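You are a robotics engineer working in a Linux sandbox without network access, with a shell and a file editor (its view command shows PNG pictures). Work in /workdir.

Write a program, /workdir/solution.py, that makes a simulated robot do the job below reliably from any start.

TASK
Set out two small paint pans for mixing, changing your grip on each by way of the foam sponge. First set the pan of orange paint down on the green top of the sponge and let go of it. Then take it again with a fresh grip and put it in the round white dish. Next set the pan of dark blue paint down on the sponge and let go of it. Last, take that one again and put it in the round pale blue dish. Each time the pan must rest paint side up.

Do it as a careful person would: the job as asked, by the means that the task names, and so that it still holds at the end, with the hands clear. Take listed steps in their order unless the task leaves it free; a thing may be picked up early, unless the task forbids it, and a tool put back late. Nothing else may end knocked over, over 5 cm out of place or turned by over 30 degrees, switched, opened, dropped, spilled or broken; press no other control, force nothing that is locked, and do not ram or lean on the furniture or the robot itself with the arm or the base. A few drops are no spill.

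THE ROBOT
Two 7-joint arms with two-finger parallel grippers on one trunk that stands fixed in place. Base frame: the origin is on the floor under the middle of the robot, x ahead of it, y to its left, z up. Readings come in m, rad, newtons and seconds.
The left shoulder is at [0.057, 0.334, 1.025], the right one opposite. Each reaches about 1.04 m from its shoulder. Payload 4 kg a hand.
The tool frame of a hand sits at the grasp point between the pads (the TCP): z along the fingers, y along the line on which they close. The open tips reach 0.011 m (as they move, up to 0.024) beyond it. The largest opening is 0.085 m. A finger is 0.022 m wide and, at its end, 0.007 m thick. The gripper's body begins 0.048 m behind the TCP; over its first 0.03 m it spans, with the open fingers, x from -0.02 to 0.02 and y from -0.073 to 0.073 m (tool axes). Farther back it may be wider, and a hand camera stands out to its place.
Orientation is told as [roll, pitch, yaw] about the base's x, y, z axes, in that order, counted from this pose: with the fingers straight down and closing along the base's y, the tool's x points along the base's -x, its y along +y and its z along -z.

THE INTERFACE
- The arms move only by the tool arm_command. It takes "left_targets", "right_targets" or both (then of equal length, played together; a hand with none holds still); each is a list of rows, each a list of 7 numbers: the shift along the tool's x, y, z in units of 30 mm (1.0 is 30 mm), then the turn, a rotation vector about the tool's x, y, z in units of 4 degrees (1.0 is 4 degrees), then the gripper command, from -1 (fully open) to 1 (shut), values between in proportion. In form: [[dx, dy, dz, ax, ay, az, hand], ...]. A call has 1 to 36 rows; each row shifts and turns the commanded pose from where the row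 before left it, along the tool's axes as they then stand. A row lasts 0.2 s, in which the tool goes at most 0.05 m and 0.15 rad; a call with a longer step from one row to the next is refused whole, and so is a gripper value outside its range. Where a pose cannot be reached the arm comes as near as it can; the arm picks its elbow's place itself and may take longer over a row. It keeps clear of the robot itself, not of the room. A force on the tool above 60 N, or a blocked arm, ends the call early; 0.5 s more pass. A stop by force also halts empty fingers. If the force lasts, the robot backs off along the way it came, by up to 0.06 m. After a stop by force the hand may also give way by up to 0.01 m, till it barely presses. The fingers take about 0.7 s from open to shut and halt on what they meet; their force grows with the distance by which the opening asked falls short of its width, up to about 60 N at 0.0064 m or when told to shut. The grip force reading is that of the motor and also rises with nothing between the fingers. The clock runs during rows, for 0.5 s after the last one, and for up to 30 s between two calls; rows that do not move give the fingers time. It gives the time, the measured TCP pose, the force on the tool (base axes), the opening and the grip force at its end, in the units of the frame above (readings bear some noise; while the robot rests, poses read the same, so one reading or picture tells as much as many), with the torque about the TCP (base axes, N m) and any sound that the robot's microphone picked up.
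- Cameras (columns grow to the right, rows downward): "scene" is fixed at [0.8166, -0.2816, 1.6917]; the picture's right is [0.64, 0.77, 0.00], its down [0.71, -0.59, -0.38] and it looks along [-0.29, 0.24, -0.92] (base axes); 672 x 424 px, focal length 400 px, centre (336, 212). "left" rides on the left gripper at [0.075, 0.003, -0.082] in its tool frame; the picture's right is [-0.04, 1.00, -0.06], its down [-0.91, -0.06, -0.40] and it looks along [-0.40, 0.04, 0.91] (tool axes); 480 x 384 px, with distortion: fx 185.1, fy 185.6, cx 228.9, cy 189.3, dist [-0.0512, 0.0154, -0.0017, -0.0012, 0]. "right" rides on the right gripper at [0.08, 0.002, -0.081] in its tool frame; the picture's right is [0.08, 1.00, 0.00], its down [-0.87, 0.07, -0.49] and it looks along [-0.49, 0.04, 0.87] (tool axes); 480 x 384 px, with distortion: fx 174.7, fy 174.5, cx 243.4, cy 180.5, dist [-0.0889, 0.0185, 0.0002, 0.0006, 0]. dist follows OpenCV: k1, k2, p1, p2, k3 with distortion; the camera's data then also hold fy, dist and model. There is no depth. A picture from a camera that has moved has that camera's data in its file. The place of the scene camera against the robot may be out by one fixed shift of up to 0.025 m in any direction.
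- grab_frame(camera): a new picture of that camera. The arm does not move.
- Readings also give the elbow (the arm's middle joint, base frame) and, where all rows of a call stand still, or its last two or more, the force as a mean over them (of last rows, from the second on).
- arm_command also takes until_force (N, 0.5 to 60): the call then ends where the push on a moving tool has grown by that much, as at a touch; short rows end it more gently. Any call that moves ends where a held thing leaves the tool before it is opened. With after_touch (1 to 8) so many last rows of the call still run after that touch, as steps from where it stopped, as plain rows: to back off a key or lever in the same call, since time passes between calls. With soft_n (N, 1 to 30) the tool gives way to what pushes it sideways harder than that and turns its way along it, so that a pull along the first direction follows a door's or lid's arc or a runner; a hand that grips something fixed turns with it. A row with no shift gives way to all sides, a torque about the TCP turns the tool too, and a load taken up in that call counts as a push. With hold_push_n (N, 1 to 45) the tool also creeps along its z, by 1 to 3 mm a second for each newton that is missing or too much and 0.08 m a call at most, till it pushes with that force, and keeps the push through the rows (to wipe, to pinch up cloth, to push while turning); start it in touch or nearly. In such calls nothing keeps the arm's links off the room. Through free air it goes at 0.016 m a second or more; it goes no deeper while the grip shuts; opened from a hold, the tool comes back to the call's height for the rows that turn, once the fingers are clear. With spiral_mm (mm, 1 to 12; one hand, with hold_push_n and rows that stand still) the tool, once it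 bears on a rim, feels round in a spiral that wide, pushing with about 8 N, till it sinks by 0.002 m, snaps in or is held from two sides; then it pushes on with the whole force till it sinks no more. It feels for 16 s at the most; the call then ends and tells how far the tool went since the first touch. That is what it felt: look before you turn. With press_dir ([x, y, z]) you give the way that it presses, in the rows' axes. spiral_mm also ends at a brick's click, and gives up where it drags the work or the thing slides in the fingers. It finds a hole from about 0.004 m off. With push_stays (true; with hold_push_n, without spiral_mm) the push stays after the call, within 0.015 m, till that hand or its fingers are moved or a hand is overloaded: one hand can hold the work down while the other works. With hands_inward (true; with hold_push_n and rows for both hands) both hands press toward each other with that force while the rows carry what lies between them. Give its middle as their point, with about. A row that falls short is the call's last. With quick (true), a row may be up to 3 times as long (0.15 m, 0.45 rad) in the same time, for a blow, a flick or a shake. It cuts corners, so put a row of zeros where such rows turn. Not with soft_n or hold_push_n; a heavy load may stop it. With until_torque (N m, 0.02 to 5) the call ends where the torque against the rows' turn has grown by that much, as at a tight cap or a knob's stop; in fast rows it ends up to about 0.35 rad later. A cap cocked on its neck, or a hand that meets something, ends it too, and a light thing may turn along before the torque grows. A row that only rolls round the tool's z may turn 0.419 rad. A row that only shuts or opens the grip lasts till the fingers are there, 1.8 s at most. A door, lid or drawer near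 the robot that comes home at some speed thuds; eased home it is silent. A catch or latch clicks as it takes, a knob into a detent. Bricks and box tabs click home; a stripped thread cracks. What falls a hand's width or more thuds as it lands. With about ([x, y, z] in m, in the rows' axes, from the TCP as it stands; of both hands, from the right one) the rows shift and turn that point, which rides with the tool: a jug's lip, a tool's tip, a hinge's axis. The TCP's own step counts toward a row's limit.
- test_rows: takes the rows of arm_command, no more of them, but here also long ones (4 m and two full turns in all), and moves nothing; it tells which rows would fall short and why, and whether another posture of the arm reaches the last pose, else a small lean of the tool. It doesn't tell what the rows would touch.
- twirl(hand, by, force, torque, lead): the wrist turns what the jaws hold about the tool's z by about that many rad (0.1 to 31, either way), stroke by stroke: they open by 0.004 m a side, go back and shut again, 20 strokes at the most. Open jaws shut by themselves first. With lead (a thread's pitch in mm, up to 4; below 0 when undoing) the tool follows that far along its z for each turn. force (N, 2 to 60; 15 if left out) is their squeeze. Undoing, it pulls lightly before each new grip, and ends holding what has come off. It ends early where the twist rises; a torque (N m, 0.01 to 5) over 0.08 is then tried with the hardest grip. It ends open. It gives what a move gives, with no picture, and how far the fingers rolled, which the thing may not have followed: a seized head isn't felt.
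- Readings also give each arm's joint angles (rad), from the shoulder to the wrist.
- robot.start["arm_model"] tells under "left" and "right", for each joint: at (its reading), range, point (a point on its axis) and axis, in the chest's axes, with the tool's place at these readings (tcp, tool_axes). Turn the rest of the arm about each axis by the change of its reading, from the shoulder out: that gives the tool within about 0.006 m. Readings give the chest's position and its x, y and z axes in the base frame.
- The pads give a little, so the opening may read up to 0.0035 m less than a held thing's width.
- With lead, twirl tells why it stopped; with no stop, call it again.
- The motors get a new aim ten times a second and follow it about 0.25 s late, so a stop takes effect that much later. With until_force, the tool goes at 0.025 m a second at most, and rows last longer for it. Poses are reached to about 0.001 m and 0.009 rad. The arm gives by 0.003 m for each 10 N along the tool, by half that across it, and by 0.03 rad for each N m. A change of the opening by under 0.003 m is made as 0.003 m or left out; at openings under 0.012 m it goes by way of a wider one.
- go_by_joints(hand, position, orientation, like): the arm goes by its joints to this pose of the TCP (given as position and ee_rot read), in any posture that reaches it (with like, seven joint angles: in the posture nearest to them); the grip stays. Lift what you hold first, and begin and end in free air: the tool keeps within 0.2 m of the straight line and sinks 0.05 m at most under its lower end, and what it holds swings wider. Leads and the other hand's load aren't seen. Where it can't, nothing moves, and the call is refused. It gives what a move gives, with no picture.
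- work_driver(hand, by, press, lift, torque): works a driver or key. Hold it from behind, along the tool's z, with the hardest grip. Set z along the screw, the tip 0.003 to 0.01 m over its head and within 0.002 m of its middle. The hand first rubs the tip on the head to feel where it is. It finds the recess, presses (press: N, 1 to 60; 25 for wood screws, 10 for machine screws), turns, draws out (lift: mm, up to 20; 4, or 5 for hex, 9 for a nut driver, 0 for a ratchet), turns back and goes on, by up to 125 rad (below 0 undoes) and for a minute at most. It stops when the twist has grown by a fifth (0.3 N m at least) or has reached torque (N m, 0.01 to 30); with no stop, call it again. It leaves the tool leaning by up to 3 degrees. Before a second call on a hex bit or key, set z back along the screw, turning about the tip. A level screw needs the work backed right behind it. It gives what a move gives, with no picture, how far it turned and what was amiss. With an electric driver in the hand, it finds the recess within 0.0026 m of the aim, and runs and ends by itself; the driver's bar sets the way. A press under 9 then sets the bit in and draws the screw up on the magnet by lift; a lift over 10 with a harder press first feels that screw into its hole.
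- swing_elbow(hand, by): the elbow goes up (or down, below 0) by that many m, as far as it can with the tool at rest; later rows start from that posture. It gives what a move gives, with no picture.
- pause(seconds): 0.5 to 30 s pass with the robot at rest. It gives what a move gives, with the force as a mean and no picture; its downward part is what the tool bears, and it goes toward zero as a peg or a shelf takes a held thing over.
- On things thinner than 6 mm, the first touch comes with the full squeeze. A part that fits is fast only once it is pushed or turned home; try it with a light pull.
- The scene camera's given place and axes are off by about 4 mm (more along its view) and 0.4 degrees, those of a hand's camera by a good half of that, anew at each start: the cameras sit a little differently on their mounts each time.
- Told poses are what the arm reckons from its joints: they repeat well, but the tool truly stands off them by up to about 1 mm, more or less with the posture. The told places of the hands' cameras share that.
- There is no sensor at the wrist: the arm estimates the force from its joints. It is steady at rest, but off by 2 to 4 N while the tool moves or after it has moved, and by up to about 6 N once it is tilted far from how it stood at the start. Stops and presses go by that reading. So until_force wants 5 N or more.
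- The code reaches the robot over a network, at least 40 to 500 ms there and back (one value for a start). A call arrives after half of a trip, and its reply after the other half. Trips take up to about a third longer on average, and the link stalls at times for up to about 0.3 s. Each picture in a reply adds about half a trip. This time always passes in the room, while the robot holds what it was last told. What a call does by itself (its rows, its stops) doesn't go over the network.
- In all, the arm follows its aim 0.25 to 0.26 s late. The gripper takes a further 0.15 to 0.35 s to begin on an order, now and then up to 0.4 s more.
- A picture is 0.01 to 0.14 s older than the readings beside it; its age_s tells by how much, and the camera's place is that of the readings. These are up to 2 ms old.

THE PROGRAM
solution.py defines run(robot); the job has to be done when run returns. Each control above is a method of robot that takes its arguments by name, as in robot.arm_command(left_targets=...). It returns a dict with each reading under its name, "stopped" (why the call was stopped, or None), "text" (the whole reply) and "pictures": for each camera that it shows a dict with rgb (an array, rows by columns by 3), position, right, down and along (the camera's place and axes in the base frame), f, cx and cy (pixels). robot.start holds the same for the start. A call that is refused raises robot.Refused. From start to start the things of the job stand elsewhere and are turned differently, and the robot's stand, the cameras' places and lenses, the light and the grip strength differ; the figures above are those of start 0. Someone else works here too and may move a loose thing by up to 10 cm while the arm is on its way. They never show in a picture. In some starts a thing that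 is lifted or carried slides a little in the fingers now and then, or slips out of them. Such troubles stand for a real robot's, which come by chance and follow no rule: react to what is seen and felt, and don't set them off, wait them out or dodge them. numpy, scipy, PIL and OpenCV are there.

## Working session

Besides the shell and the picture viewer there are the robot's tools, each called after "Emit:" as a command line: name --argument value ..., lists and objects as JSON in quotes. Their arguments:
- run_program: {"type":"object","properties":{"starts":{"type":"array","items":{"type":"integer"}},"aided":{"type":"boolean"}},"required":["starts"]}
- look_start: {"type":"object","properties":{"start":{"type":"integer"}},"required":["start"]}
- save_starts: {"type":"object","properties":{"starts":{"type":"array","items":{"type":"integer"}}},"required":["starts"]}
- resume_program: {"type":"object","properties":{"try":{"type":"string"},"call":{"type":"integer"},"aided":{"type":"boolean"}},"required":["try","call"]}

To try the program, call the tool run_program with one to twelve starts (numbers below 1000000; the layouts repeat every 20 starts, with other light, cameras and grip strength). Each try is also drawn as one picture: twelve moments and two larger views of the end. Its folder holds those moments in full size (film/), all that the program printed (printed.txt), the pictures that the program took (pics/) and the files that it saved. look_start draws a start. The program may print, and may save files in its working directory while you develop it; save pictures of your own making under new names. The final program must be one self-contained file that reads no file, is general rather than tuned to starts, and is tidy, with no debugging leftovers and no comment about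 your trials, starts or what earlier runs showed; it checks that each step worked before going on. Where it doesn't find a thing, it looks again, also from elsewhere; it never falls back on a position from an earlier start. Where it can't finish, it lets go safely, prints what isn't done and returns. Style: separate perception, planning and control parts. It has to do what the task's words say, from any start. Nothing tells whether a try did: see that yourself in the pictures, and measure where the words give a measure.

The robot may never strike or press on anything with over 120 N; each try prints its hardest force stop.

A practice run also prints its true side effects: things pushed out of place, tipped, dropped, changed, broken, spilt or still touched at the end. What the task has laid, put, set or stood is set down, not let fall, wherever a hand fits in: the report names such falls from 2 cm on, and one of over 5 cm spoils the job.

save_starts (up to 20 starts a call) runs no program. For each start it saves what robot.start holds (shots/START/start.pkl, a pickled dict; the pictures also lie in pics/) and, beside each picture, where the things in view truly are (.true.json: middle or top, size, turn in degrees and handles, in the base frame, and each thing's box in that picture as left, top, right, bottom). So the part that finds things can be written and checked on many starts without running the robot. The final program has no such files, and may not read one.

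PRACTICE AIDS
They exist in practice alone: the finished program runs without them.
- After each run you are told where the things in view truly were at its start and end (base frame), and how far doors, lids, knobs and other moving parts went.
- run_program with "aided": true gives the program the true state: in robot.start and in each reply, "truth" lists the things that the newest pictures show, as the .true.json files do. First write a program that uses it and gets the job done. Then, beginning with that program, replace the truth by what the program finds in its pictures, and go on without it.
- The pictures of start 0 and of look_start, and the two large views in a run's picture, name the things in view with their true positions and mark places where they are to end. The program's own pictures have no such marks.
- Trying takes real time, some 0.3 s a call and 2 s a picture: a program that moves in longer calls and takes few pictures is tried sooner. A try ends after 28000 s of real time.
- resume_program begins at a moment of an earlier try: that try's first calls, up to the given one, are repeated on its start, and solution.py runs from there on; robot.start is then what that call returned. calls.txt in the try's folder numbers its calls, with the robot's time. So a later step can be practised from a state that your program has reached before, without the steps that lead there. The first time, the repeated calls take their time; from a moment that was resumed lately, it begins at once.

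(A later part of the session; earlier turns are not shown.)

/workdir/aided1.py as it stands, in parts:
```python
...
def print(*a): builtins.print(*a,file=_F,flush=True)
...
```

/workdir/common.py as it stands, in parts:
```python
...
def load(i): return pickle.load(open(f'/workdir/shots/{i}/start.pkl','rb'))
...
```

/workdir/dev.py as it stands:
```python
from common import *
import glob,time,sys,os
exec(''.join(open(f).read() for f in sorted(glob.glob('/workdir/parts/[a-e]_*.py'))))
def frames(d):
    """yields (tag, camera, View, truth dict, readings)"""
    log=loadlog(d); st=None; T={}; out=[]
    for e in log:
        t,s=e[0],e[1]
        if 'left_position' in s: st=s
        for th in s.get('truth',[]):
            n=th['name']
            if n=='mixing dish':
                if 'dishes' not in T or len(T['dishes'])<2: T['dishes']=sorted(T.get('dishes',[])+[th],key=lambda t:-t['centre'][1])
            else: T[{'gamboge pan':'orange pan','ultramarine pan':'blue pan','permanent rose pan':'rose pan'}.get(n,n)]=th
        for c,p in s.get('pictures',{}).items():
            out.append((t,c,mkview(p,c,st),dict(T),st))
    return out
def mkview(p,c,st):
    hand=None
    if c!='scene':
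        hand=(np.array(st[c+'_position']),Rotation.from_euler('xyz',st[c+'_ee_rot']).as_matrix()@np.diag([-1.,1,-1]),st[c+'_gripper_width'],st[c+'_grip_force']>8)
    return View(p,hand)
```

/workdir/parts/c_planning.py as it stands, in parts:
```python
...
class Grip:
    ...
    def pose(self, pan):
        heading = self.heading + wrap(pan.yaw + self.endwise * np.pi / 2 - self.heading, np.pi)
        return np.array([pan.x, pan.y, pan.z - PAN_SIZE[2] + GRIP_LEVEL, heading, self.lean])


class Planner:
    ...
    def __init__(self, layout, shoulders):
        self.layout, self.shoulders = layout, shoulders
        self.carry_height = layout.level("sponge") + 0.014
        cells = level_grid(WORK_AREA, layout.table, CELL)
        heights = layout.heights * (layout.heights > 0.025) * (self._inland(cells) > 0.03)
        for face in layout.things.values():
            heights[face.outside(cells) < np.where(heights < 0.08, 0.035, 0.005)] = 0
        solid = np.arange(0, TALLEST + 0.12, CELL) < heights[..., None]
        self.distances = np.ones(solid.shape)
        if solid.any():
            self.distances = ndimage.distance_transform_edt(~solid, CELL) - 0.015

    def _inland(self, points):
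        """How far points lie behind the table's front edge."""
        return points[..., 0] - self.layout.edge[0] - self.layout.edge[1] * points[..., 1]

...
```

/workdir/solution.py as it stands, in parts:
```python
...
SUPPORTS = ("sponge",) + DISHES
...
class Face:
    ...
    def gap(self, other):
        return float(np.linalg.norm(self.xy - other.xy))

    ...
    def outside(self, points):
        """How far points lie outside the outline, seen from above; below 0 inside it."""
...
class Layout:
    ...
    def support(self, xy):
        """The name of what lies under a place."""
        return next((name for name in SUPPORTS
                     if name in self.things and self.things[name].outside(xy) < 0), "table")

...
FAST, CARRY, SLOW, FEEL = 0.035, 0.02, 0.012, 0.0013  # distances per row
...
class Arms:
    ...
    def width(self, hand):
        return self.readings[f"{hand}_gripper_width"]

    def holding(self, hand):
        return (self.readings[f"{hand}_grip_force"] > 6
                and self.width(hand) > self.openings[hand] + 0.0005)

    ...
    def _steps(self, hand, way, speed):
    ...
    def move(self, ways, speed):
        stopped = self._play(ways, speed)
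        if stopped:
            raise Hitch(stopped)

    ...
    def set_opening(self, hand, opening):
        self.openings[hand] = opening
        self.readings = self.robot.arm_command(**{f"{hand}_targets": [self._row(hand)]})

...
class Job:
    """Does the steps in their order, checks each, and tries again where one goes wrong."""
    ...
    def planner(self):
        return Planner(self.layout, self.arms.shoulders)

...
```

Emit:
run_program --starts '[12,14,15,16,17,18,19,0,5,9,10,21]' --aided true

```text
start 12: the program ran to its end; ended at 137 s after 91 calls; force stops 0; side effects: none; picture: runs/008_start12/film.png
truly, at the start (base frame, m): gamboge pan middle [0.67, 0.167, 0.781], turned -91.0 degrees; sponge middle [0.658, 0.02, 0.793]; mixing dish middle [0.601, -0.114, 0.788], turned 103.0 degrees; ultramarine pan middle [0.71, 0.254, 0.781], turned -92.0 degrees; mixing dish middle [0.749, -0.222, 0.788], turned 9.0 degrees; brush pot middle [0.758, -0.408, 0.835], turned 25.0 degrees; paint drawer middle [0.739, -0.295, 0.681], slid to 0.0 (shut 0.0, open 0.344); permanent rose pan middle [0.749, 0.178, 0.781], turned -18.0 degrees
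truly, at the end (base frame, m): gamboge pan middle [0.601, -0.113, 0.785], turned -75.0 degrees; sponge middle [0.658, 0.02, 0.793]; mixing dish middle [0.601, -0.114, 0.788], turned 103.0 degrees; ultramarine pan middle [0.751, -0.221, 0.785], turned -75.0 degrees; mixing dish middle [0.75, -0.222, 0.788], turned 9.0 degrees; brush pot middle [0.758, -0.408, 0.835], turned 25.0 degrees
truly, parts that move: paint drawer slides from 0 (shut) to 344 (open) mm: 0 at the start, 0 to 0 on the way, 0 at the end; brush drawer slides from 0 (shut) to 344 (open) mm: 0 at the start, 0 to 0 on the way, 0 at the end; round paintbrush bristles turns from 0 (shut) to 55 (open) degrees: 0 at the start, 0 to 0 on the way, 0 at the end; paint tin lid turns from 0 (shut) to 180 (open) degrees: -0 at the start, -0 to -0 on the way, -0 at the end
Bringing the orange pan to the sponge: the orange pan is not where it was seen

start 14: the program ran to its end; ended at 129 s after 83 calls; force stops 0; side effects: none; picture: runs/008_start14/film.png
truly, at the start (base frame, m): gamboge pan middle [0.641, 0.138, 0.722], turned 34.0 degrees; sponge middle [0.707, 0.022, 0.734]; mixing dish middle [0.606, -0.062, 0.729], turned 18.0 degrees; ultramarine pan middle [0.731, 0.269, 0.722], turned 99.0 degrees; mixing dish middle [0.66, -0.327, 0.729], turned 71.0 degrees; permanent rose pan middle [0.74, 0.183, 0.722], turned -53.0 degrees; brush pot middle [0.748, 0.421, 0.77], turned -79.0 degrees; brush drawer middle [0.718, 0.386, 0.63], slid to 0.0 (shut 0.0, open 0.317); test paper middle [0.879, 0.382, 0.718], its own corners [[0.802, 0.421, 0.718], [0.813, 0.326, 0.718], [0.956, 0.343, 0.718], [0.945, 0.438, 0.718]], 100% lying open; paint drawer middle [0.759, -0.247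, 0.63], slid to 0.0 (shut 0.0, open 0.317); colour wheel sheet middle [0.925, 0.071, 0.718], its own corners [[0.81, 0.213, 0.718], [0.821, -0.079, 0.718], [1.041, -0.071, 0.718], [1.03, 0.221, 0.718]], 100% lying open; round paintbrush middle [0.952, 0.102, 0.722], turned 121.0 degrees; paint tin lid middle [0.83, 0.538, 0.737], turned to -0.0 degrees (shut 0.0, open 180.0)
truly, at the end (base frame, m): gamboge pan middle [0.607, -0.062, 0.726], turned 45.0 degrees; sponge middle [0.707, 0.023, 0.734]; mixing dish middle [0.608, -0.064, 0.729], turned 18.0 degrees; ultramarine pan middle [0.662, -0.327, 0.726], turned 75.0 degrees; mixing dish middle [0.661, -0.327, 0.729], turned 71.0 degrees; brush pot middle [0.748, 0.421, 0.77], turned -79.0 degrees; paint tin lid middle [0.83, 0.538, 0.737], turned to -0.0 degrees (shut 0.0, open 180.0)
truly, parts that move: brush drawer slides from 0 (shut) to 317 (open) mm: 0 at the start, 0 to 0 on the way, 0 at the end; paint drawer slides from 0 (shut) to 317 (open) mm: 0 at the start, 0 to 0 on the way, 0 at the end; paint tin lid turns from 0 (shut) to 180 (open) degrees: -0 at the start, -0 to -0 on the way, -0 at the end; round paintbrush bristles turns from 0 (shut) to 55 (open) degrees: 0 at the start, 0 to 0 on the way, 0 at the end; black paintbrush bristles turns from 0 (shut) to 55 (open) degrees: 0 at the start, 0 to 0 on the way, 0 at the end; small paintbrush bristles turns from 0 (shut) to 55 (open) degrees: 0 at the start, 0 to 0 on the way, 0 at the end

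start 15: the program ran to its end; ended at 200 s after 97 calls; force stops 0; side effects: none; picture: runs/008_start15/film.png
truly, at the start (base frame, m): gamboge pan middle [0.702, 0.112, 0.802], turned -90.0 degrees; sponge middle [0.607, 0.056, 0.814]; mixing dish middle [0.562, -0.292, 0.809], turned 116.0 degrees; ultramarine pan middle [0.765, 0.265, 0.802], turned 20.0 degrees; mixing dish middle [0.688, -0.45, 0.809], turned -99.0 degrees; permanent rose pan middle [0.786, 0.12, 0.802], turned -15.0 degrees; paint drawer middle [0.711, -0.358, 0.7], slid to 0.0 (shut 0.0, open 0.347); small paintbrush middle [0.878, -0.263, 0.8], turned -6.0 degrees; kitchen roll middle [0.93, 0.302, 0.919], turned -41.0 degrees; brush drawer middle [0.787, 0.332, 0.7], slid to 0.0 (shut 0.0, open 0.347)
truly, at the end (base frame, m): gamboge pan middle [0.563, -0.291, 0.806], turned -90.0 degrees; sponge middle [0.607, 0.056, 0.814]; mixing dish middle [0.562, -0.292, 0.809], turned 116.0 degrees; ultramarine pan middle [0.688, -0.45, 0.806], turned -60.0 degrees; mixing dish middle [0.688, -0.45, 0.809], turned -99.0 degrees
truly, parts that move: paint drawer slides from 0 (shut) to 347 (open) mm: 0 at the start, 0 to 0 on the way, 0 at the end; brush drawer slides from 0 (shut) to 347 (open) mm: 0 at the start, 0 to 0 on the way, 0 at the end; round paintbrush bristles turns from 0 (shut) to 55 (open) degrees: 0 at the start, 0 to 0 on the way, 0 at the end; small paintbrush bristles turns from 0 (shut) to 55 (open) degrees: 0 at the start, 0 to 0 on the way, 0 at the end; paint tin lid turns from 0 (shut) to 180 (open) degrees: -0 at the start, -0 to -0 on the way, -0 at the end; mister button slides from 0 (shut) to 6 (open) mm: -0 at the start, -0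 to -0 on the way, -0 at the end
Bringing the orange pan to the sponge: the orange pan lies otherwise than it was seen

start 16: the program ran to its end; ended at 124 s after 82 calls; force stops 0; side effects: none; picture: runs/008_start16/film.png
truly, at the start (base frame, m): gamboge pan middle [0.621, 0.252, 0.703], turned 166.0 degrees; sponge middle [0.664, 0.168, 0.714]; mixing dish middle [0.647, 0.008, 0.71], turned 94.0 degrees; ultramarine pan middle [0.714, 0.402, 0.703], turned -28.0 degrees; mixing dish middle [0.748, -0.129, 0.71], turned 1.0 degrees; permanent rose pan middle [0.778, 0.264, 0.703], turned 1.0 degrees; measuring jug middle [0.752, -0.379, 0.764], turned -114.0 degrees; paint drawer middle [0.808, -0.161, 0.614], slid to 0.0 (shut 0.0, open 0.307)
truly, at the end (base frame, m): gamboge pan middle [0.647, 0.007, 0.707], turned -135.0 degrees; sponge middle [0.664, 0.168, 0.714]; mixing dish middle [0.647, 0.008, 0.71], turned 94.0 degrees; ultramarine pan middle [0.748, -0.128, 0.707], turned -60.0 degrees; mixing dish middle [0.748, -0.129, 0.71], turned 1.0 degrees; measuring jug middle [0.752, -0.379, 0.764], turned -114.0 degrees; permanent rose pan middle [0.778, 0.264, 0.703], turned 1.0 degrees
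truly, parts that move: paint drawer slides from 0 (shut) to 307 (open) mm: 0 at the start, 0 to 0 on the way, 0 at the end; round paintbrush bristles turns from 0 (shut) to 55 (open) degrees: 0 at the start, 0 to 0 on the way, 0 at the end; brush drawer slides from 0 (shut) to 307 (open) mm: 0 at the start, 0 to 0 on the way, 0 at the end; paint tin lid turns from 0 (shut) to 180 (open) degrees: -0 at the start, -0 to -0 on the way, -0 at the end

start 17: the program ran to its end; ended at 137 s after 84 calls; force stops 0; side effects: none; picture: runs/008_start17/film.png
truly, at the start (base frame, m): gamboge pan middle [0.642, 0.265, 0.737], turned 73.0 degrees; sponge middle [0.658, 0.055, 0.748]; mixing dish middle [0.76, -0.203, 0.744], turned 179.0 degrees; ultramarine pan middle [0.775, 0.272, 0.737], turned 48.0 degrees; mixing dish middle [0.623, -0.253, 0.744], turned -164.0 degrees; permanent rose pan middle [0.79, 0.166, 0.737], turned -41.0 degrees; kitchen roll middle [0.898, 0.367, 0.836], turned -133.0 degrees; brush drawer middle [0.782, 0.377, 0.644], slid to 0.0 (shut 0.0, open 0.318); paint drawer middle [0.777, -0.26, 0.644], slid to 0.0 (shut 0.0, open 0.318)
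truly, at the end (base frame, m): gamboge pan middle [0.761, -0.202, 0.741], turned 105.0 degrees; sponge middle [0.658, 0.055, 0.748]; mixing dish middle [0.76, -0.203, 0.744], turned 179.0 degrees; ultramarine pan middle [0.624, -0.252, 0.741], turned 105.0 degrees; mixing dish middle [0.623, -0.253, 0.744], turned -164.0 degrees
truly, parts that move: brush drawer slides from 0 (shut) to 318 (open) mm: 0 at the start, 0 to 0 on the way, 0 at the end; paint drawer slides from 0 (shut) to 318 (open) mm: 0 at the start, 0 to 0 on the way, 0 at the end; round paintbrush bristles turns from 0 (shut) to 55 (open) degrees: 0 at the start, 0 to 0 on the way, 0 at the end; paint tin lid turns from 0 (shut) to 180 (open) degrees: -0 at the start, -0 to -0 on the way, -0 at the end; black paintbrush bristles turns from 0 (shut) to 55 (open) degrees: 0 at the start, 0 to 0 on the way, 0 at the end

start 18: the program ran to its end; ended at 133 s after 87 calls; force stops 0; side effects: none; picture: runs/008_start18/film.png
truly, at the start (base frame, m): gamboge pan middle [0.654, 0.224, 0.704], turned 75.0 degrees; sponge middle [0.65, 0.137, 0.715]; mixing dish middle [0.776, 0.039, 0.71], turned -49.0 degrees; ultramarine pan middle [0.754, 0.306, 0.704], turned 57.0 degrees; mixing dish middle [0.751, -0.141, 0.71], turned 104.0 degrees; permanent rose pan middle [0.812, 0.178, 0.704], turned -95.0 degrees; brush drawer middle [0.809, 0.372, 0.615], slid to 0.0 (shut 0.0, open 0.305); measuring jug middle [0.951, 0.304, 0.772], turned -124.0 degrees; paint drawer middle [0.79, -0.237, 0.615], slid to 0.0 (shut 0.0, open 0.305)
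truly, at the end (base frame, m): gamboge pan middle [0.777, 0.039, 0.708], turned 60.0 degrees; sponge middle [0.65, 0.137, 0.715]; mixing dish middle [0.776, 0.039, 0.711], turned -49.0 degrees; ultramarine pan middle [0.751, -0.142, 0.708], turned 105.0 degrees; mixing dish middle [0.751, -0.141, 0.711], turned 104.0 degrees
truly, parts that move: brush drawer slides from 0 (shut) to 305 (open) mm: 0 at the start, 0 to 0 on the way, 0 at the end; paint drawer slides from 0 (shut) to 305 (open) mm: 0 at the start, 0 to 0 on the way, 0 at the end; paint tin lid turns from 0 (shut) to 180 (open) degrees: -0 at the start, -0 to -0 on the way, -0 at the end; round paintbrush bristles turns from 0 (shut) to 55 (open) degrees: 0 at the start, 0 to 0 on the way, 0 at the end

start 19: the program ran to its end; ended at 145 s after 91 calls; force stops 0; side effects: none; picture: runs/008_start19/film.png
truly, at the start (base frame, m): gamboge pan middle [0.706, 0.176, 0.737], turned 12.0 degrees; sponge middle [0.697, 0.084, 0.748]; mixing dish middle [0.658, -0.051, 0.744], turned 108.0 degrees; ultramarine pan middle [0.733, 0.335, 0.737], turned -162.0 degrees; mixing dish middle [0.66, -0.221, 0.744], turned -134.0 degrees; kitchen roll middle [0.657, 0.472, 0.839], turned -172.0 degrees; permanent rose pan middle [0.767, 0.196, 0.737], turned -35.0 degrees; brush drawer middle [0.762, 0.393, 0.644], slid to 0.0 (shut 0.0, open 0.319); measuring jug middle [0.705, -0.456, 0.802], turned -5.0 degrees; test paper middle [0.924, 0.379, 0.733], its own corners [[0.848, 0.423, 0.733], [0.854, 0.327, 0.733], [0.999, 0.336, 0.733], [0.993, 0.432, 0.733]], 100% lying open; paint drawer middle [0.767, -0.246, 0.644], slid to 0.0 (shut 0.0, open 0.319); paint tin lid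 middle [0.883, 0.539, 0.752], turned to -0.0 degrees (shut 0.0, open 180.0); paint tin middle [0.884, 0.539, 0.74], turned -93.0 degrees
truly, at the end (base frame, m): gamboge pan middle [0.66, -0.05, 0.741], turned 105.0 degrees; sponge middle [0.697, 0.084, 0.748]; mixing dish middle [0.659, -0.051, 0.744], turned 108.0 degrees; ultramarine pan middle [0.66, -0.22, 0.741], turned 120.0 degrees; mixing dish middle [0.66, -0.221, 0.744], turned -134.0 degrees; kitchen roll middle [0.657, 0.472, 0.839], turned -172.0 degrees; measuring jug middle [0.705, -0.456, 0.802], turned -5.0 degrees
truly, parts that move: brush drawer slides from 0 (shut) to 319 (open) mm: 0 at the start, 0 to 0 on the way, 0 at the end; paint drawer slides from 0 (shut) to 319 (open) mm: 0 at the start, 0 to 0 on the way, 0 at the end; paint tin lid turns from 0 (shut) to 180 (open) degrees: -0 at the start, -0 to -0 on the way, -0 at the end; round paintbrush bristles turns from 0 (shut) to 55 (open) degrees: 0 at the start, 0 to 0 on the way, 0 at the end; small paintbrush bristles turns from 0 (shut) to 55 (open) degrees: 0 at the start, 0 to 0 on the way, 0 at the end
Bringing the orange pan to the sponge: the orange pan is not where it was seen

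start 0: the program ran to its end; ended at 145 s after 99 calls; force stops 0; side effects: none; picture: runs/008_start0/film.png
truly, at the start (base frame, m): gamboge pan middle [0.591, 0.28, 0.725], turned 75.0 degrees; sponge middle [0.6, 0.196, 0.737]; mixing dish middle [0.752, 0.071, 0.732], turned -150.0 degrees; ultramarine pan middle [0.642, 0.416, 0.725], turned -96.0 degrees; mixing dish middle [0.665, -0.361, 0.732], turned 39.0 degrees; permanent rose pan middle [0.734, 0.222, 0.725], turned -19.0 degrees; brush pot middle [0.817, 0.447, 0.773], turned -5.0 degrees; brush drawer middle [0.706, 0.428, 0.633], slid to 0.0 (shut 0.0, open 0.317); test paper middle [0.867, 0.429, 0.721], its own corners [[0.789, 0.466, 0.721], [0.803, 0.371, 0.721], [0.946, 0.392, 0.721], [0.932, 0.487, 0.721]], 100% lying open
truly, at the end (base frame, m): gamboge pan middle [0.752, 0.069, 0.729], turned 45.0 degrees; sponge middle [0.6, 0.196, 0.737]; mixing dish middle [0.752, 0.071, 0.732], turned -150.0 degrees; ultramarine pan middle [0.665, -0.36, 0.729], turned -75.0 degrees; mixing dish middle [0.665, -0.361, 0.732], turned 39.0 degrees; brush pot middle [0.817, 0.447, 0.773], turned -5.0 degrees; permanent rose pan middle [0.734, 0.222, 0.725], turned -19.0 degrees
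truly, parts that move: brush drawer slides from 0 (shut) to 317 (open) mm: 0 at the start, 0 to 0 on the way, 0 at the end; paint drawer slides from 0 (shut) to 317 (open) mm: 0 at the start, 0 to 0 on the way, 0 at the end; round paintbrush bristles turns from 0 (shut) to 55 (open) degrees: 0 at the start, 0 to 0 on the way, 0 at the end; paint tin lid turns from 0 (shut) to 180 (open) degrees: -0 at the start, -0 to -0 on the way, -0 at the end
Bringing the blue pan to the blue dish: stopped in row 23 (right hand): the held thing left the tool; the commanded pose is now the measured one

start 5: the program ran to its end; ended at 131 s after 84 calls; force stops 0; side effects: none; picture: runs/008_start5/film.png
truly, at the start (base frame, m): gamboge pan middle [0.616, 0.214, 0.783], turned 124.0 degrees; sponge middle [0.567, 0.097, 0.795]; mixing dish middle [0.618, -0.034, 0.79], turned 24.0 degrees; ultramarine pan middle [0.653, 0.371, 0.783], turned -42.0 degrees; mixing dish middle [0.755, -0.287, 0.79], turned 56.0 degrees; permanent rose pan middle [0.734, 0.24, 0.783], turned -65.0 degrees; brush drawer middle [0.705, 0.448, 0.682], slid to 0.0 (shut 0.0, open 0.346); test paper middle [0.881, 0.445, 0.778], its own corners [[0.796, 0.487, 0.778], [0.809, 0.383, 0.778], [0.965, 0.402, 0.778], [0.952, 0.506, 0.778]], 100% lying open
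truly, at the end (base frame, m): gamboge pan middle [0.618, -0.033, 0.787], turned 135.0 degrees; sponge middle [0.567, 0.097, 0.795]; mixing dish middle [0.618, -0.034, 0.79], turned 24.0 degrees; ultramarine pan middle [0.755, -0.285, 0.787], turned -60.0 degrees; mixing dish middle [0.756, -0.287, 0.79], turned 56.0 degrees; permanent rose pan middle [0.734, 0.24, 0.783], turned -65.0 degrees
truly, parts that move: brush drawer slides from 0 (shut) to 346 (open) mm: 0 at the start, 0 to 0 on the way, 0 at the end; paint drawer slides from 0 (shut) to 346 (open) mm: 0 at the start, 0 to 0 on the way, 0 at the end; round paintbrush bristles turns from 0 (shut) to 55 (open) degrees: 0 at the start, 0 to 0 on the way, 0 at the end; paint tin lid turns from 0 (shut) to 180 (open) degrees: -0 at the start, -0 to -0 on the way, -0 at the end; mister button slides from 0 (shut) to 6 (open) mm: -0 at the start, -0 to -0 on the way, -0 at the end

start 9: the program ran to its end; ended at 134 s after 84 calls; force stops 0; side effects: none; picture: runs/008_start9/film.png
truly, at the start (base frame, m): gamboge pan middle [0.613, 0.242, 0.778], turned -88.0 degrees; sponge middle [0.592, 0.084, 0.79]; mixing dish middle [0.668, -0.108, 0.785], turned 75.0 degrees; ultramarine pan middle [0.667, 0.3, 0.778], turned 99.0 degrees; mixing dish middle [0.72, -0.427, 0.785], turned -44.0 degrees; brush pot middle [0.585, -0.248, 0.823], turned -14.0 degrees; measuring jug middle [0.639, 0.503, 0.846], turned -144.0 degrees; permanent rose pan middle [0.737, 0.136, 0.778], turned -56.0 degrees; paint drawer middle [0.73, -0.315, 0.679], slid to 0.0 (shut 0.0, open 0.339); black paintbrush middle [0.888, -0.227, 0.777], turned -10.0 degrees; brush drawer middle [0.728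, 0.363, 0.679], slid to 0.0 (shut 0.0, open 0.339); small paintbrush middle [0.894, -0.203, 0.777], turned -8.0 degrees
truly, at the end (base frame, m): gamboge pan middle [0.67, -0.107, 0.782], turned -75.0 degrees; sponge middle [0.592, 0.084, 0.79]; mixing dish middle [0.668, -0.108, 0.785], turned 75.0 degrees; ultramarine pan middle [0.722, -0.426, 0.782], turned 61.0 degrees; mixing dish middle [0.72, -0.427, 0.785], turned -44.0 degrees; measuring jug middle [0.639, 0.503, 0.846], turned -144.0 degrees; brush pot middle [0.585, -0.248, 0.823], turned -14.0 degrees
truly, parts that move: paint drawer slides from 0 (shut) to 339 (open) mm: 0 at the start, 0 to 0 on the way, 0 at the end; brush drawer slides from 0 (shut) to 339 (open) mm: 0 at the start, 0 to 0 on the way, 0 at the end; paint tin lid turns from 0 (shut) to 180 (open) degrees: -0 at the start, -0 to -0 on the way, -0 at the end; round paintbrush bristles turns from 0 (shut) to 55 (open) degrees: 0 at the start, 0 to 0 on the way, 0 at the end; black paintbrush bristles turns from 0 (shut) to 55 (open) degrees: 0 at the start, 0 to 0 on the way, 0 at the end

start 10: the program ran to its end; ended at 132 s after 89 calls; force stops 0; side effects: none; picture: runs/008_start10/film.png
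truly, at the start (base frame, m): gamboge pan middle [0.654, 0.259, 0.78], turned 26.0 degrees; sponge middle [0.625, 0.149, 0.792]; mixing dish middle [0.608, -0.05, 0.788], turned -110.0 degrees; ultramarine pan middle [0.69, 0.353, 0.78], turned -104.0 degrees; mixing dish middle [0.639, -0.396, 0.788], turned 38.0 degrees; paint drawer middle [0.729, -0.266, 0.681], slid to 0.0 (shut 0.0, open 0.341); black paintbrush middle [0.858, -0.19, 0.78], turned -4.0 degrees; small paintbrush middle [0.872, -0.141, 0.779], turned -10.0 degrees; permanent rose pan middle [0.764, 0.203, 0.78], turned -54.0 degrees
truly, at the end (base frame, m): gamboge pan middle [0.609, -0.051, 0.785], turned 45.0 degrees; sponge middle [0.625, 0.149, 0.792]; mixing dish middle [0.608, -0.051, 0.788], turned -110.0 degrees; ultramarine pan middle [0.641, -0.397, 0.785], turned -90.0 degrees; mixing dish middle [0.639, -0.397, 0.788], turned 38.0 degrees
truly, parts that move: paint drawer slides from 0 (shut) to 341 (open) mm: 0 at the start, 0 to 0 on the way, 0 at the end; round paintbrush bristles turns from 0 (shut) to 55 (open) degrees: 0 at the start, 0 to 0 on the way, 0 at the end; paint tin lid turns from 0 (shut) to 180 (open) degrees: -0 at the start, -0 to -0 on the way, -0 at the end; small paintbrush bristles turns from 0 (shut) to 55 (open) degrees: 0 at the start, 0 to 0 on the way, 0 at the end; black paintbrush bristles turns from 0 (shut) to 55 (open) degrees: 0 at the start, 0 to 0 on the way, 0 at the end
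Bringing the orange pan to the sponge: the orange pan lies otherwise than it was seen

start 21: the program ran to its end; ended at 143 s after 84 calls; force stops 0; side effects: none; picture: runs/008_start21/film.png
truly, at the start (base frame, m): gamboge pan middle [0.653, 0.305, 0.79], turned -108.0 degrees; sponge middle [0.612, 0.126, 0.802]; mixing dish middle [0.683, -0.097, 0.797], turned 173.0 degrees; ultramarine pan middle [0.681, 0.361, 0.79], turned -34.0 degrees; mixing dish middle [0.786, -0.327, 0.797], turned -86.0 degrees; permanent rose pan middle [0.757, 0.198, 0.79], turned -27.0 degrees; measuring jug middle [0.676, 0.55, 0.86], turned -91.0 degrees; brush drawer middle [0.755, 0.414, 0.69], slid to 0.0 (shut 0.0, open 0.343); paint drawer middle [0.753, -0.272, 0.69], slid to 0.0 (shut 0.0, open 0.343)
truly, at the end (base frame, m): gamboge pan middle [0.685, -0.098, 0.794], turned -60.0 degrees; sponge middle [0.612, 0.126, 0.802]; mixing dish middle [0.684, -0.096, 0.797], turned 173.0 degrees; ultramarine pan middle [0.786, -0.328, 0.794], turned -135.0 degrees; mixing dish middle [0.786, -0.327, 0.797], turned -86.0 degrees; measuring jug middle [0.676, 0.55, 0.86], turned -91.0 degrees
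truly, parts that move: brush drawer slides from 0 (shut) to 343 (open) mm: 0 at the start, 0 to 0 on the way, 0 at the end; paint drawer slides from 0 (shut) to 343 (open) mm: 0 at the start, 0 to 0 on the way, 0 at the end; round paintbrush bristles turns from 0 (shut) to 55 (open) degrees: 0 at the start, 0 to 0 on the way, 0 at the end; paint tin lid turns from 0 (shut) to 180 (open) degrees: -0 at the start, -0 to -0 on the way, -0 at the end; black paintbrush bristles turns from 0 (shut) to 55 (open) degrees: 0 at the start, 0 to 0 on the way, 0 at the end; small paintbrush bristles turns from 0 (shut) to 55 (open) degrees: 0 at the start, 0 to 0 on the way, 0 at the end
```

```bash
cd /workdir; python3 summ.py 008; grep -n -B3 -A14 "held thing" runs/008_start0/out.txt | cut -c1-300; grep -E "PLAN|^[0-9]+ [a-z_<]+ (left|right) t" runs/008_start15/out.txt | awk '{printf "%s ", $5}'; grep -E "set_down" runs/008_start14/out.txt | cut -c1-330 | sed -n 5,10p
```

```text
008_start0 tilt 2 drop [1, 0, -1, 0] gf [23, 23, 22, 29] clear 41 pot jm 0.71  ['stopped in row 23 (right hand): held thing left tool; comman']
008_start10 tilt 1 drop [-1, 0, -1, 0] gf [16, 16, 16, 16] clear 1000 jm 0.58  ['orange pan lies otherwise than it was seen']
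008_start12 tilt 1 drop [0, 0, -1, 0] gf [49, 35, 48, 33] clear 35roll jm 0.73  ['orange pan is not where it was seen']
008_start14 tilt 1 drop [0, 0, 0, 0] gf [16, 19, 22, 20] clear 46 pot jm 0.70  
008_start15 tilt 1 drop [1, 0, 0, 0] gf [26, 14, 24, 14] clear 23roll jm 0.68  ['orange pan lies otherwise than it was seen']
008_start16 tilt 1 drop [-1, 0, 0, 0] gf [27, 29, 30, 34] clear 114 jug jm 0.55  
008_start17 tilt 1 drop [0, 0, -1, 0] gf [18, 21, 22, 17] clear 34roll jm 0.73  
008_start18 tilt 1 drop [0, 0, -1, 0] gf [18, 18, 18, 19] clear 60 jug jm 0.64  
008_start19 tilt 1 drop [0, 0, 0, 0] gf [26, 21, 25, 22] clear 24roll jm 0.67  ['orange pan is not where it was seen']
008_start21 tilt 1 drop [0, 0, 0, 0] gf [14, 15, 15, 24] clear 44 jug jm 0.59  
008_start5 tilt 1 drop [0, 0, -1, 0] gf [13, 34, 23, 35] clear 1000 jm 0.81  
008_start9 tilt 1 drop [1, 0, 0, 0] gf [25, 18, 27, 18] clear 62 pot jm 0.73  
97-70 take<bring right t 106.0 n 1 [0.5984, 0.1944, 0.7791] [ 0.    0.26 -2.59] F [0.4, -1.3, 2.9] w 0.04 gf 0.1   [('gamb', [0.752, 0.069, 0.729], 45.0, 0), ('ultr', [0.6, 0.194, 0.756], -58.0, 0)]
98-71 take<bring right t 107.8 n 1 [0.5987, 0.194, 0.7789] [ 0.    0.26 -2.59] F [0.4, -1.5, 3.0] w 0.0185 gf 29.0   [('gamb', [0.752, 0.069, 0.729], 45.0, 0), ('ultr', [0.599, 0.195, 0.756], -58.0, 0)]
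99-72 carry_to<carry<bring right t 108.9 n 2 [0.599, 0.1944, 0.7916] [ 0.    0.26 -2.59] F [0.7, -0.8, 0.1] w 0.0185 gf 28.8   [('gamb', [0.752, 0.069, 0.729], 45.0, 0), ('ultr', [0.599, 0.195, 0.769], -58.0, 0)]
100:73 travel<carry_to<carry<bring right t 113.9 n 28 [0.6501, -0.2498, 0.7923] [ 0.    0.26 -2.82] F [0.4, -0.9, 1.2] w 0.0123 gf 0.1 stopped in row 23 (right hand): the held thing left the tool; the comm  [('gamb', [0.752, 0.069, 0.729], 45.0, 0), ('ultr', [0.647, -0.213, 0.725], -64.0, 0)]
101-74 draw_back<let_go<bring right t 115.1 n 3 [0.6358, -0.2551, 0.8474] [ 0.    0.26 -2.82] F [2.0, -1.4, 0.3] w 0.0137 gf 0.1   [('gamb', [0.752, 0.069, 0.729], 45.0, 0), ('ultr', [0.647, -0.213, 0.725], -64.0, 0)]
102-75 pic spot<find<bring right table 0.7211
103-     track sponge False
104-     track white dish False
105-     track blue dish [0.6654, -0.3543, 0.7441, 0.0, 0.0838, 0.0845]
106-     track blue pan [0.6474, -0.2121, 0.7304, 0.4546, 0.0277, 0.0172]
107-76 pic spot<find<bring scene table 0.7211
108-     track sponge [0.6003, 0.193, 0.7516, 3.0626, 0.0858, 0.0566]
109-     track white dish [0.7527, 0.0682, 0.7441, 0.0, 0.088, 0.089]
110-PLAN ('blue pan', 'blue dish') right sides [26. 15.  0.] 0.022
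111-77 travel<take<bring right t 116.9 n 4 [0.6474, -0.2117, 0.8468] [ 0.    0.   -2.69] F [-1.6, -2.4, 0.8] w 0.0395 gf 0.1   [('gamb', [0.752, 0.069, 0.729], 45.0, 0), ('ultr', [0.647, -0.213, 0.725], -64.0, 0)]
112-78 pic aim<take<bring right table 0.7211
113-     track blue pan [0.6471, -0.211, 0.7304, 0.4533, 0.0275, 0.0171]
114-79 take<bring right t 118.4 n 4 [0.647, -0.2106, 0.7744] [-0.01 -0.   -2.69] F [-0.3, -0.6, 1.8] w 0.0395 gf 0.0   [('gamb', [0.752, 0.069, 0.729], 45.0, 0), ('ultr', [0.647, -0.213, 0.725], -64.0, 0)]
6.2 6.2 left 13.9 16.7 19.3 22.1 28.2 28.2 left 35.3 38.0 40.7 43.4 49.4 51.5 52.7 54.8 57.3 59.1 61.7 63.9 66.4 68.1 69.9 dish') 75.3 80.3 83.9 85.9 90.3 92.5 94.2 95.5 100.1 102.8 106.1 107.9 109.5 111.5 left 115.3 118.9 122.3 124.4 130.4 132.4 133.6 135.7 137.6 139.6 143.5 145.9 148.7 150.5 152.3 dish') 157.7 161.8 164.4 166.5 171.0 172.9 174.7 176.0 182.5 185.1 188.9 191.1 193.0 195.1 199.4 38 set_down<bring left t 58.7 n 4 [0.6088, -0.0626, 0.7588] [-0.    0.14  2.36] F [1.4, -0.8, 0.0] w 0.0185 gf 18.7   [('gamb', [0.608, -0.062, 0.737], 45.0, 0), ('ultr', [0.731, 0.269, 0.722], 99.0, 0)]
39 set_down<bring left t 62.0 n 17 [0.6093, -0.0626, 0.7486] [-0.    0.14  2.36] F [1.3, 0.6, 1.2] w 0.0185 gf 18.4 stopped in row 14 (left hand): the force on the tool changed by as muc  [('gamb', [0.608, -0.062, 0.726], 45.0, 0), ('ultr', [0.731, 0.269, 0.722], 99.0, 0)]
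40 set_down<bring left t 64.0 n 9 [0.609, -0.0627, 0.7486] [0.   0.14 2.36] F [1.6, -0.4, 0.8] w 0.0185 gf 18.6 stopped in row 7 (left hand): the force on the tool changed by as much  [('gamb', [0.608, -0.062, 0.726], 45.0, 0), ('ultr', [0.731, 0.269, 0.722], 99.0, 0)]
41 release<set_down<bring left t 65.2 n 1 [0.6085, -0.0624, 0.7485] [0.   0.14 2.36] F [0.4, 0.1, -0.5] w 0.0304 gf 0.1   [('gamb', [0.607, -0.062, 0.726], 45.0, 0), ('ultr', [0.731, 0.269, 0.722], 99.0, 0)]
42 draw_back<release<set_down<bring left t 66.7 n 5 [0.5988, -0.0526, 0.8428] [0.   0.13 2.36] F [0.8, 1.0, 0.3] w 0.0304 gf 0.1   [('gamb', [0.607, -0.062, 0.726], 45.0, 0), ('ultr', [0.731, 0.269, 0.722], 99.0, 0)]
58 set_down<bring left t 89.4 n 2 [0.7097, 0.0238, 0.7852] [-0.    0.14  2.88] F [1.0, 0.7, 0.3] w 0.0185 gf 21.9   [('gamb', [0.607, -0.062, 0.726], 45.0, 0), ('ultr', [0.708, 0.024, 0.763], 75.0, 0)]
```

View /workdir/runs/008_start9/film.png

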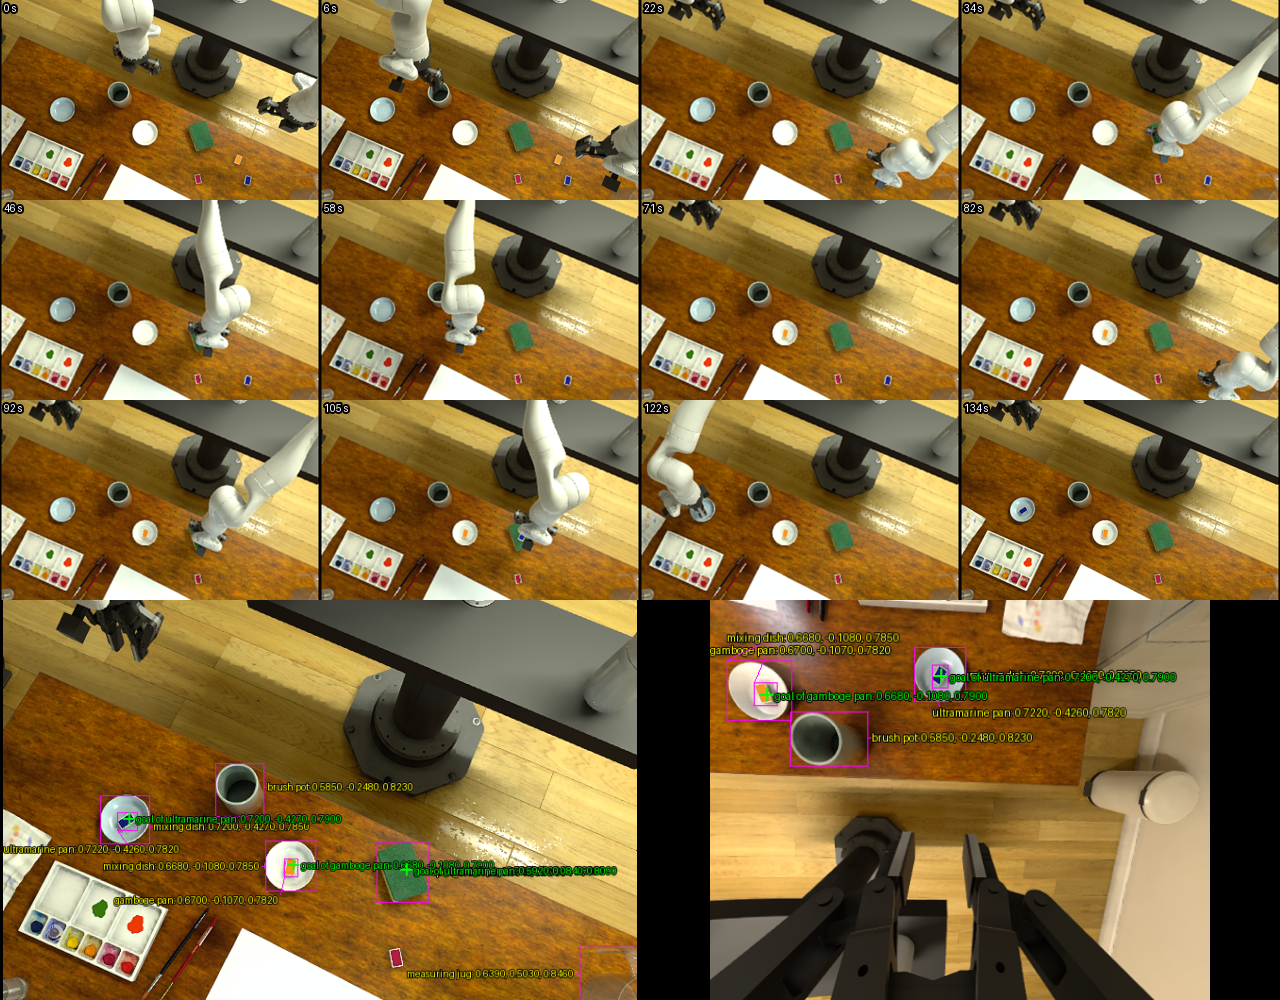

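```bash
cd /workdir && sed -i 's/layout.level("sponge") + 0.014/layout.level("sponge") + 0.011/' parts/c_planning.py && cat > devfault.py <<'EOF'


_rng = np.random.default_rng()
_budget = dict(FAULTS)
_travel, _carry = Job.travel, Job.carry
def _ftravel(self, hand, pose):
    a, L = self.arms, self.layout
    if a.holding(hand) and _budget.get('drop', 0) > 0 and _rng.random() < .55 and L.support(pose) != 'table':
        route = self.planner().route(hand, a.pose(hand), pose, True)
        steps = np.array(a._steps(hand, route, .004))
        d = np.min([L.things[n].outside(steps) for n in SUPPORTS], 0)
        ks = np.flatnonzero((d > -.03) & (d < .012))
        if len(ks):
            k = _rng.choice(ks); _budget['drop'] -= 1
            a.move({hand: steps[:k + 1][::-5][::-1]}, CARRY)
            print('FAULT: drop %.0f mm off %s' % (1e3 * d[k], min(SUPPORTS, key=lambda n: L.things[n].outside(steps[k]))))
            a.set_opening(hand, a.width(hand) + .008)
            return
    return _travel(self, hand, pose)
def _fcarry(self, name, grip, goal):
    if _budget.get('ghost', 0) > 0 and _rng.random() < .7 and goal in SUPPORTS:
        f = self.layout.things[goal]; P = self.planner()
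        for _ in range(50):
            t = _rng.uniform(0, 7); r = _rng.uniform(.02, .1); g = replace(f, x=f.x + r * np.cos(t), y=f.y + r * np.sin(t), yaw=f.yaw + _rng.uniform(-.1, .1))
            if P._inland(g.xy) > .04 and g.x < .79 and all(g.gap(self.layout.things[n]) > .1 for n in SUPPORTS if n != goal):
                self.layout.things[goal] = g; _budget['ghost'] -= 1; print('FAULT: ghost %s %.0f mm at %.0f' % (goal, 1e3 * r, np.degrees(t))); break
    return _carry(self, name, grip, goal)
Job.travel, Job.carry = _ftravel, _fcarry
EOF
cat > build.sh <<'EOF'
#!/bin/bash
cd /workdir; cat parts/[a-e]_*.py > solution.py
[ "$1" = dev ] && cat devfoot.py >> solution.py
[ -n "$2" ] && { echo "FAULTS = $2"; cat devfault.py; } >> solution.py
python3 -c "import solution"; awk 'length>100{print FILENAME": "FNR}' parts/*.py; wc -l solution.py
EOF
./build.sh dev "{'drop':4,'ghost':3}"
python3 - <<'EOF'
import pickle
log=pickle.load(open('/workdir/runs/008_start14/log.pkl','rb'))
for i in range(36,44): print(i,log[i][0],[t['centre'] for t in log[i][1].get('truth',[]) if t['name']=='mixing dish'])
EOF
```

```text
1249 solution.py
36 travel<carry_to<carry<bring [[0.606, -0.062, 0.729], [0.66, -0.327, 0.729]]
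37 pic spot<carry<bring left [[0.606, -0.062, 0.729], [0.66, -0.327, 0.729]]
38 set_down<bring [[0.606, -0.062, 0.729], [0.66, -0.327, 0.729]]
39 set_down<bring [[0.607, -0.063, 0.729], [0.66, -0.327, 0.729]]
40 set_down<bring [[0.608, -0.064, 0.729], [0.66, -0.327, 0.729]]
41 release<set_down<bring [[0.608, -0.064, 0.729], [0.66, -0.327, 0.729]]
42 draw_back<release<set_down<bring [[0.608, -0.064, 0.729], [0.66, -0.327, 0.729]]
43 pic spot<find<bring left [[0.608, -0.064, 0.729], [0.66, -0.327, 0.729]]
```

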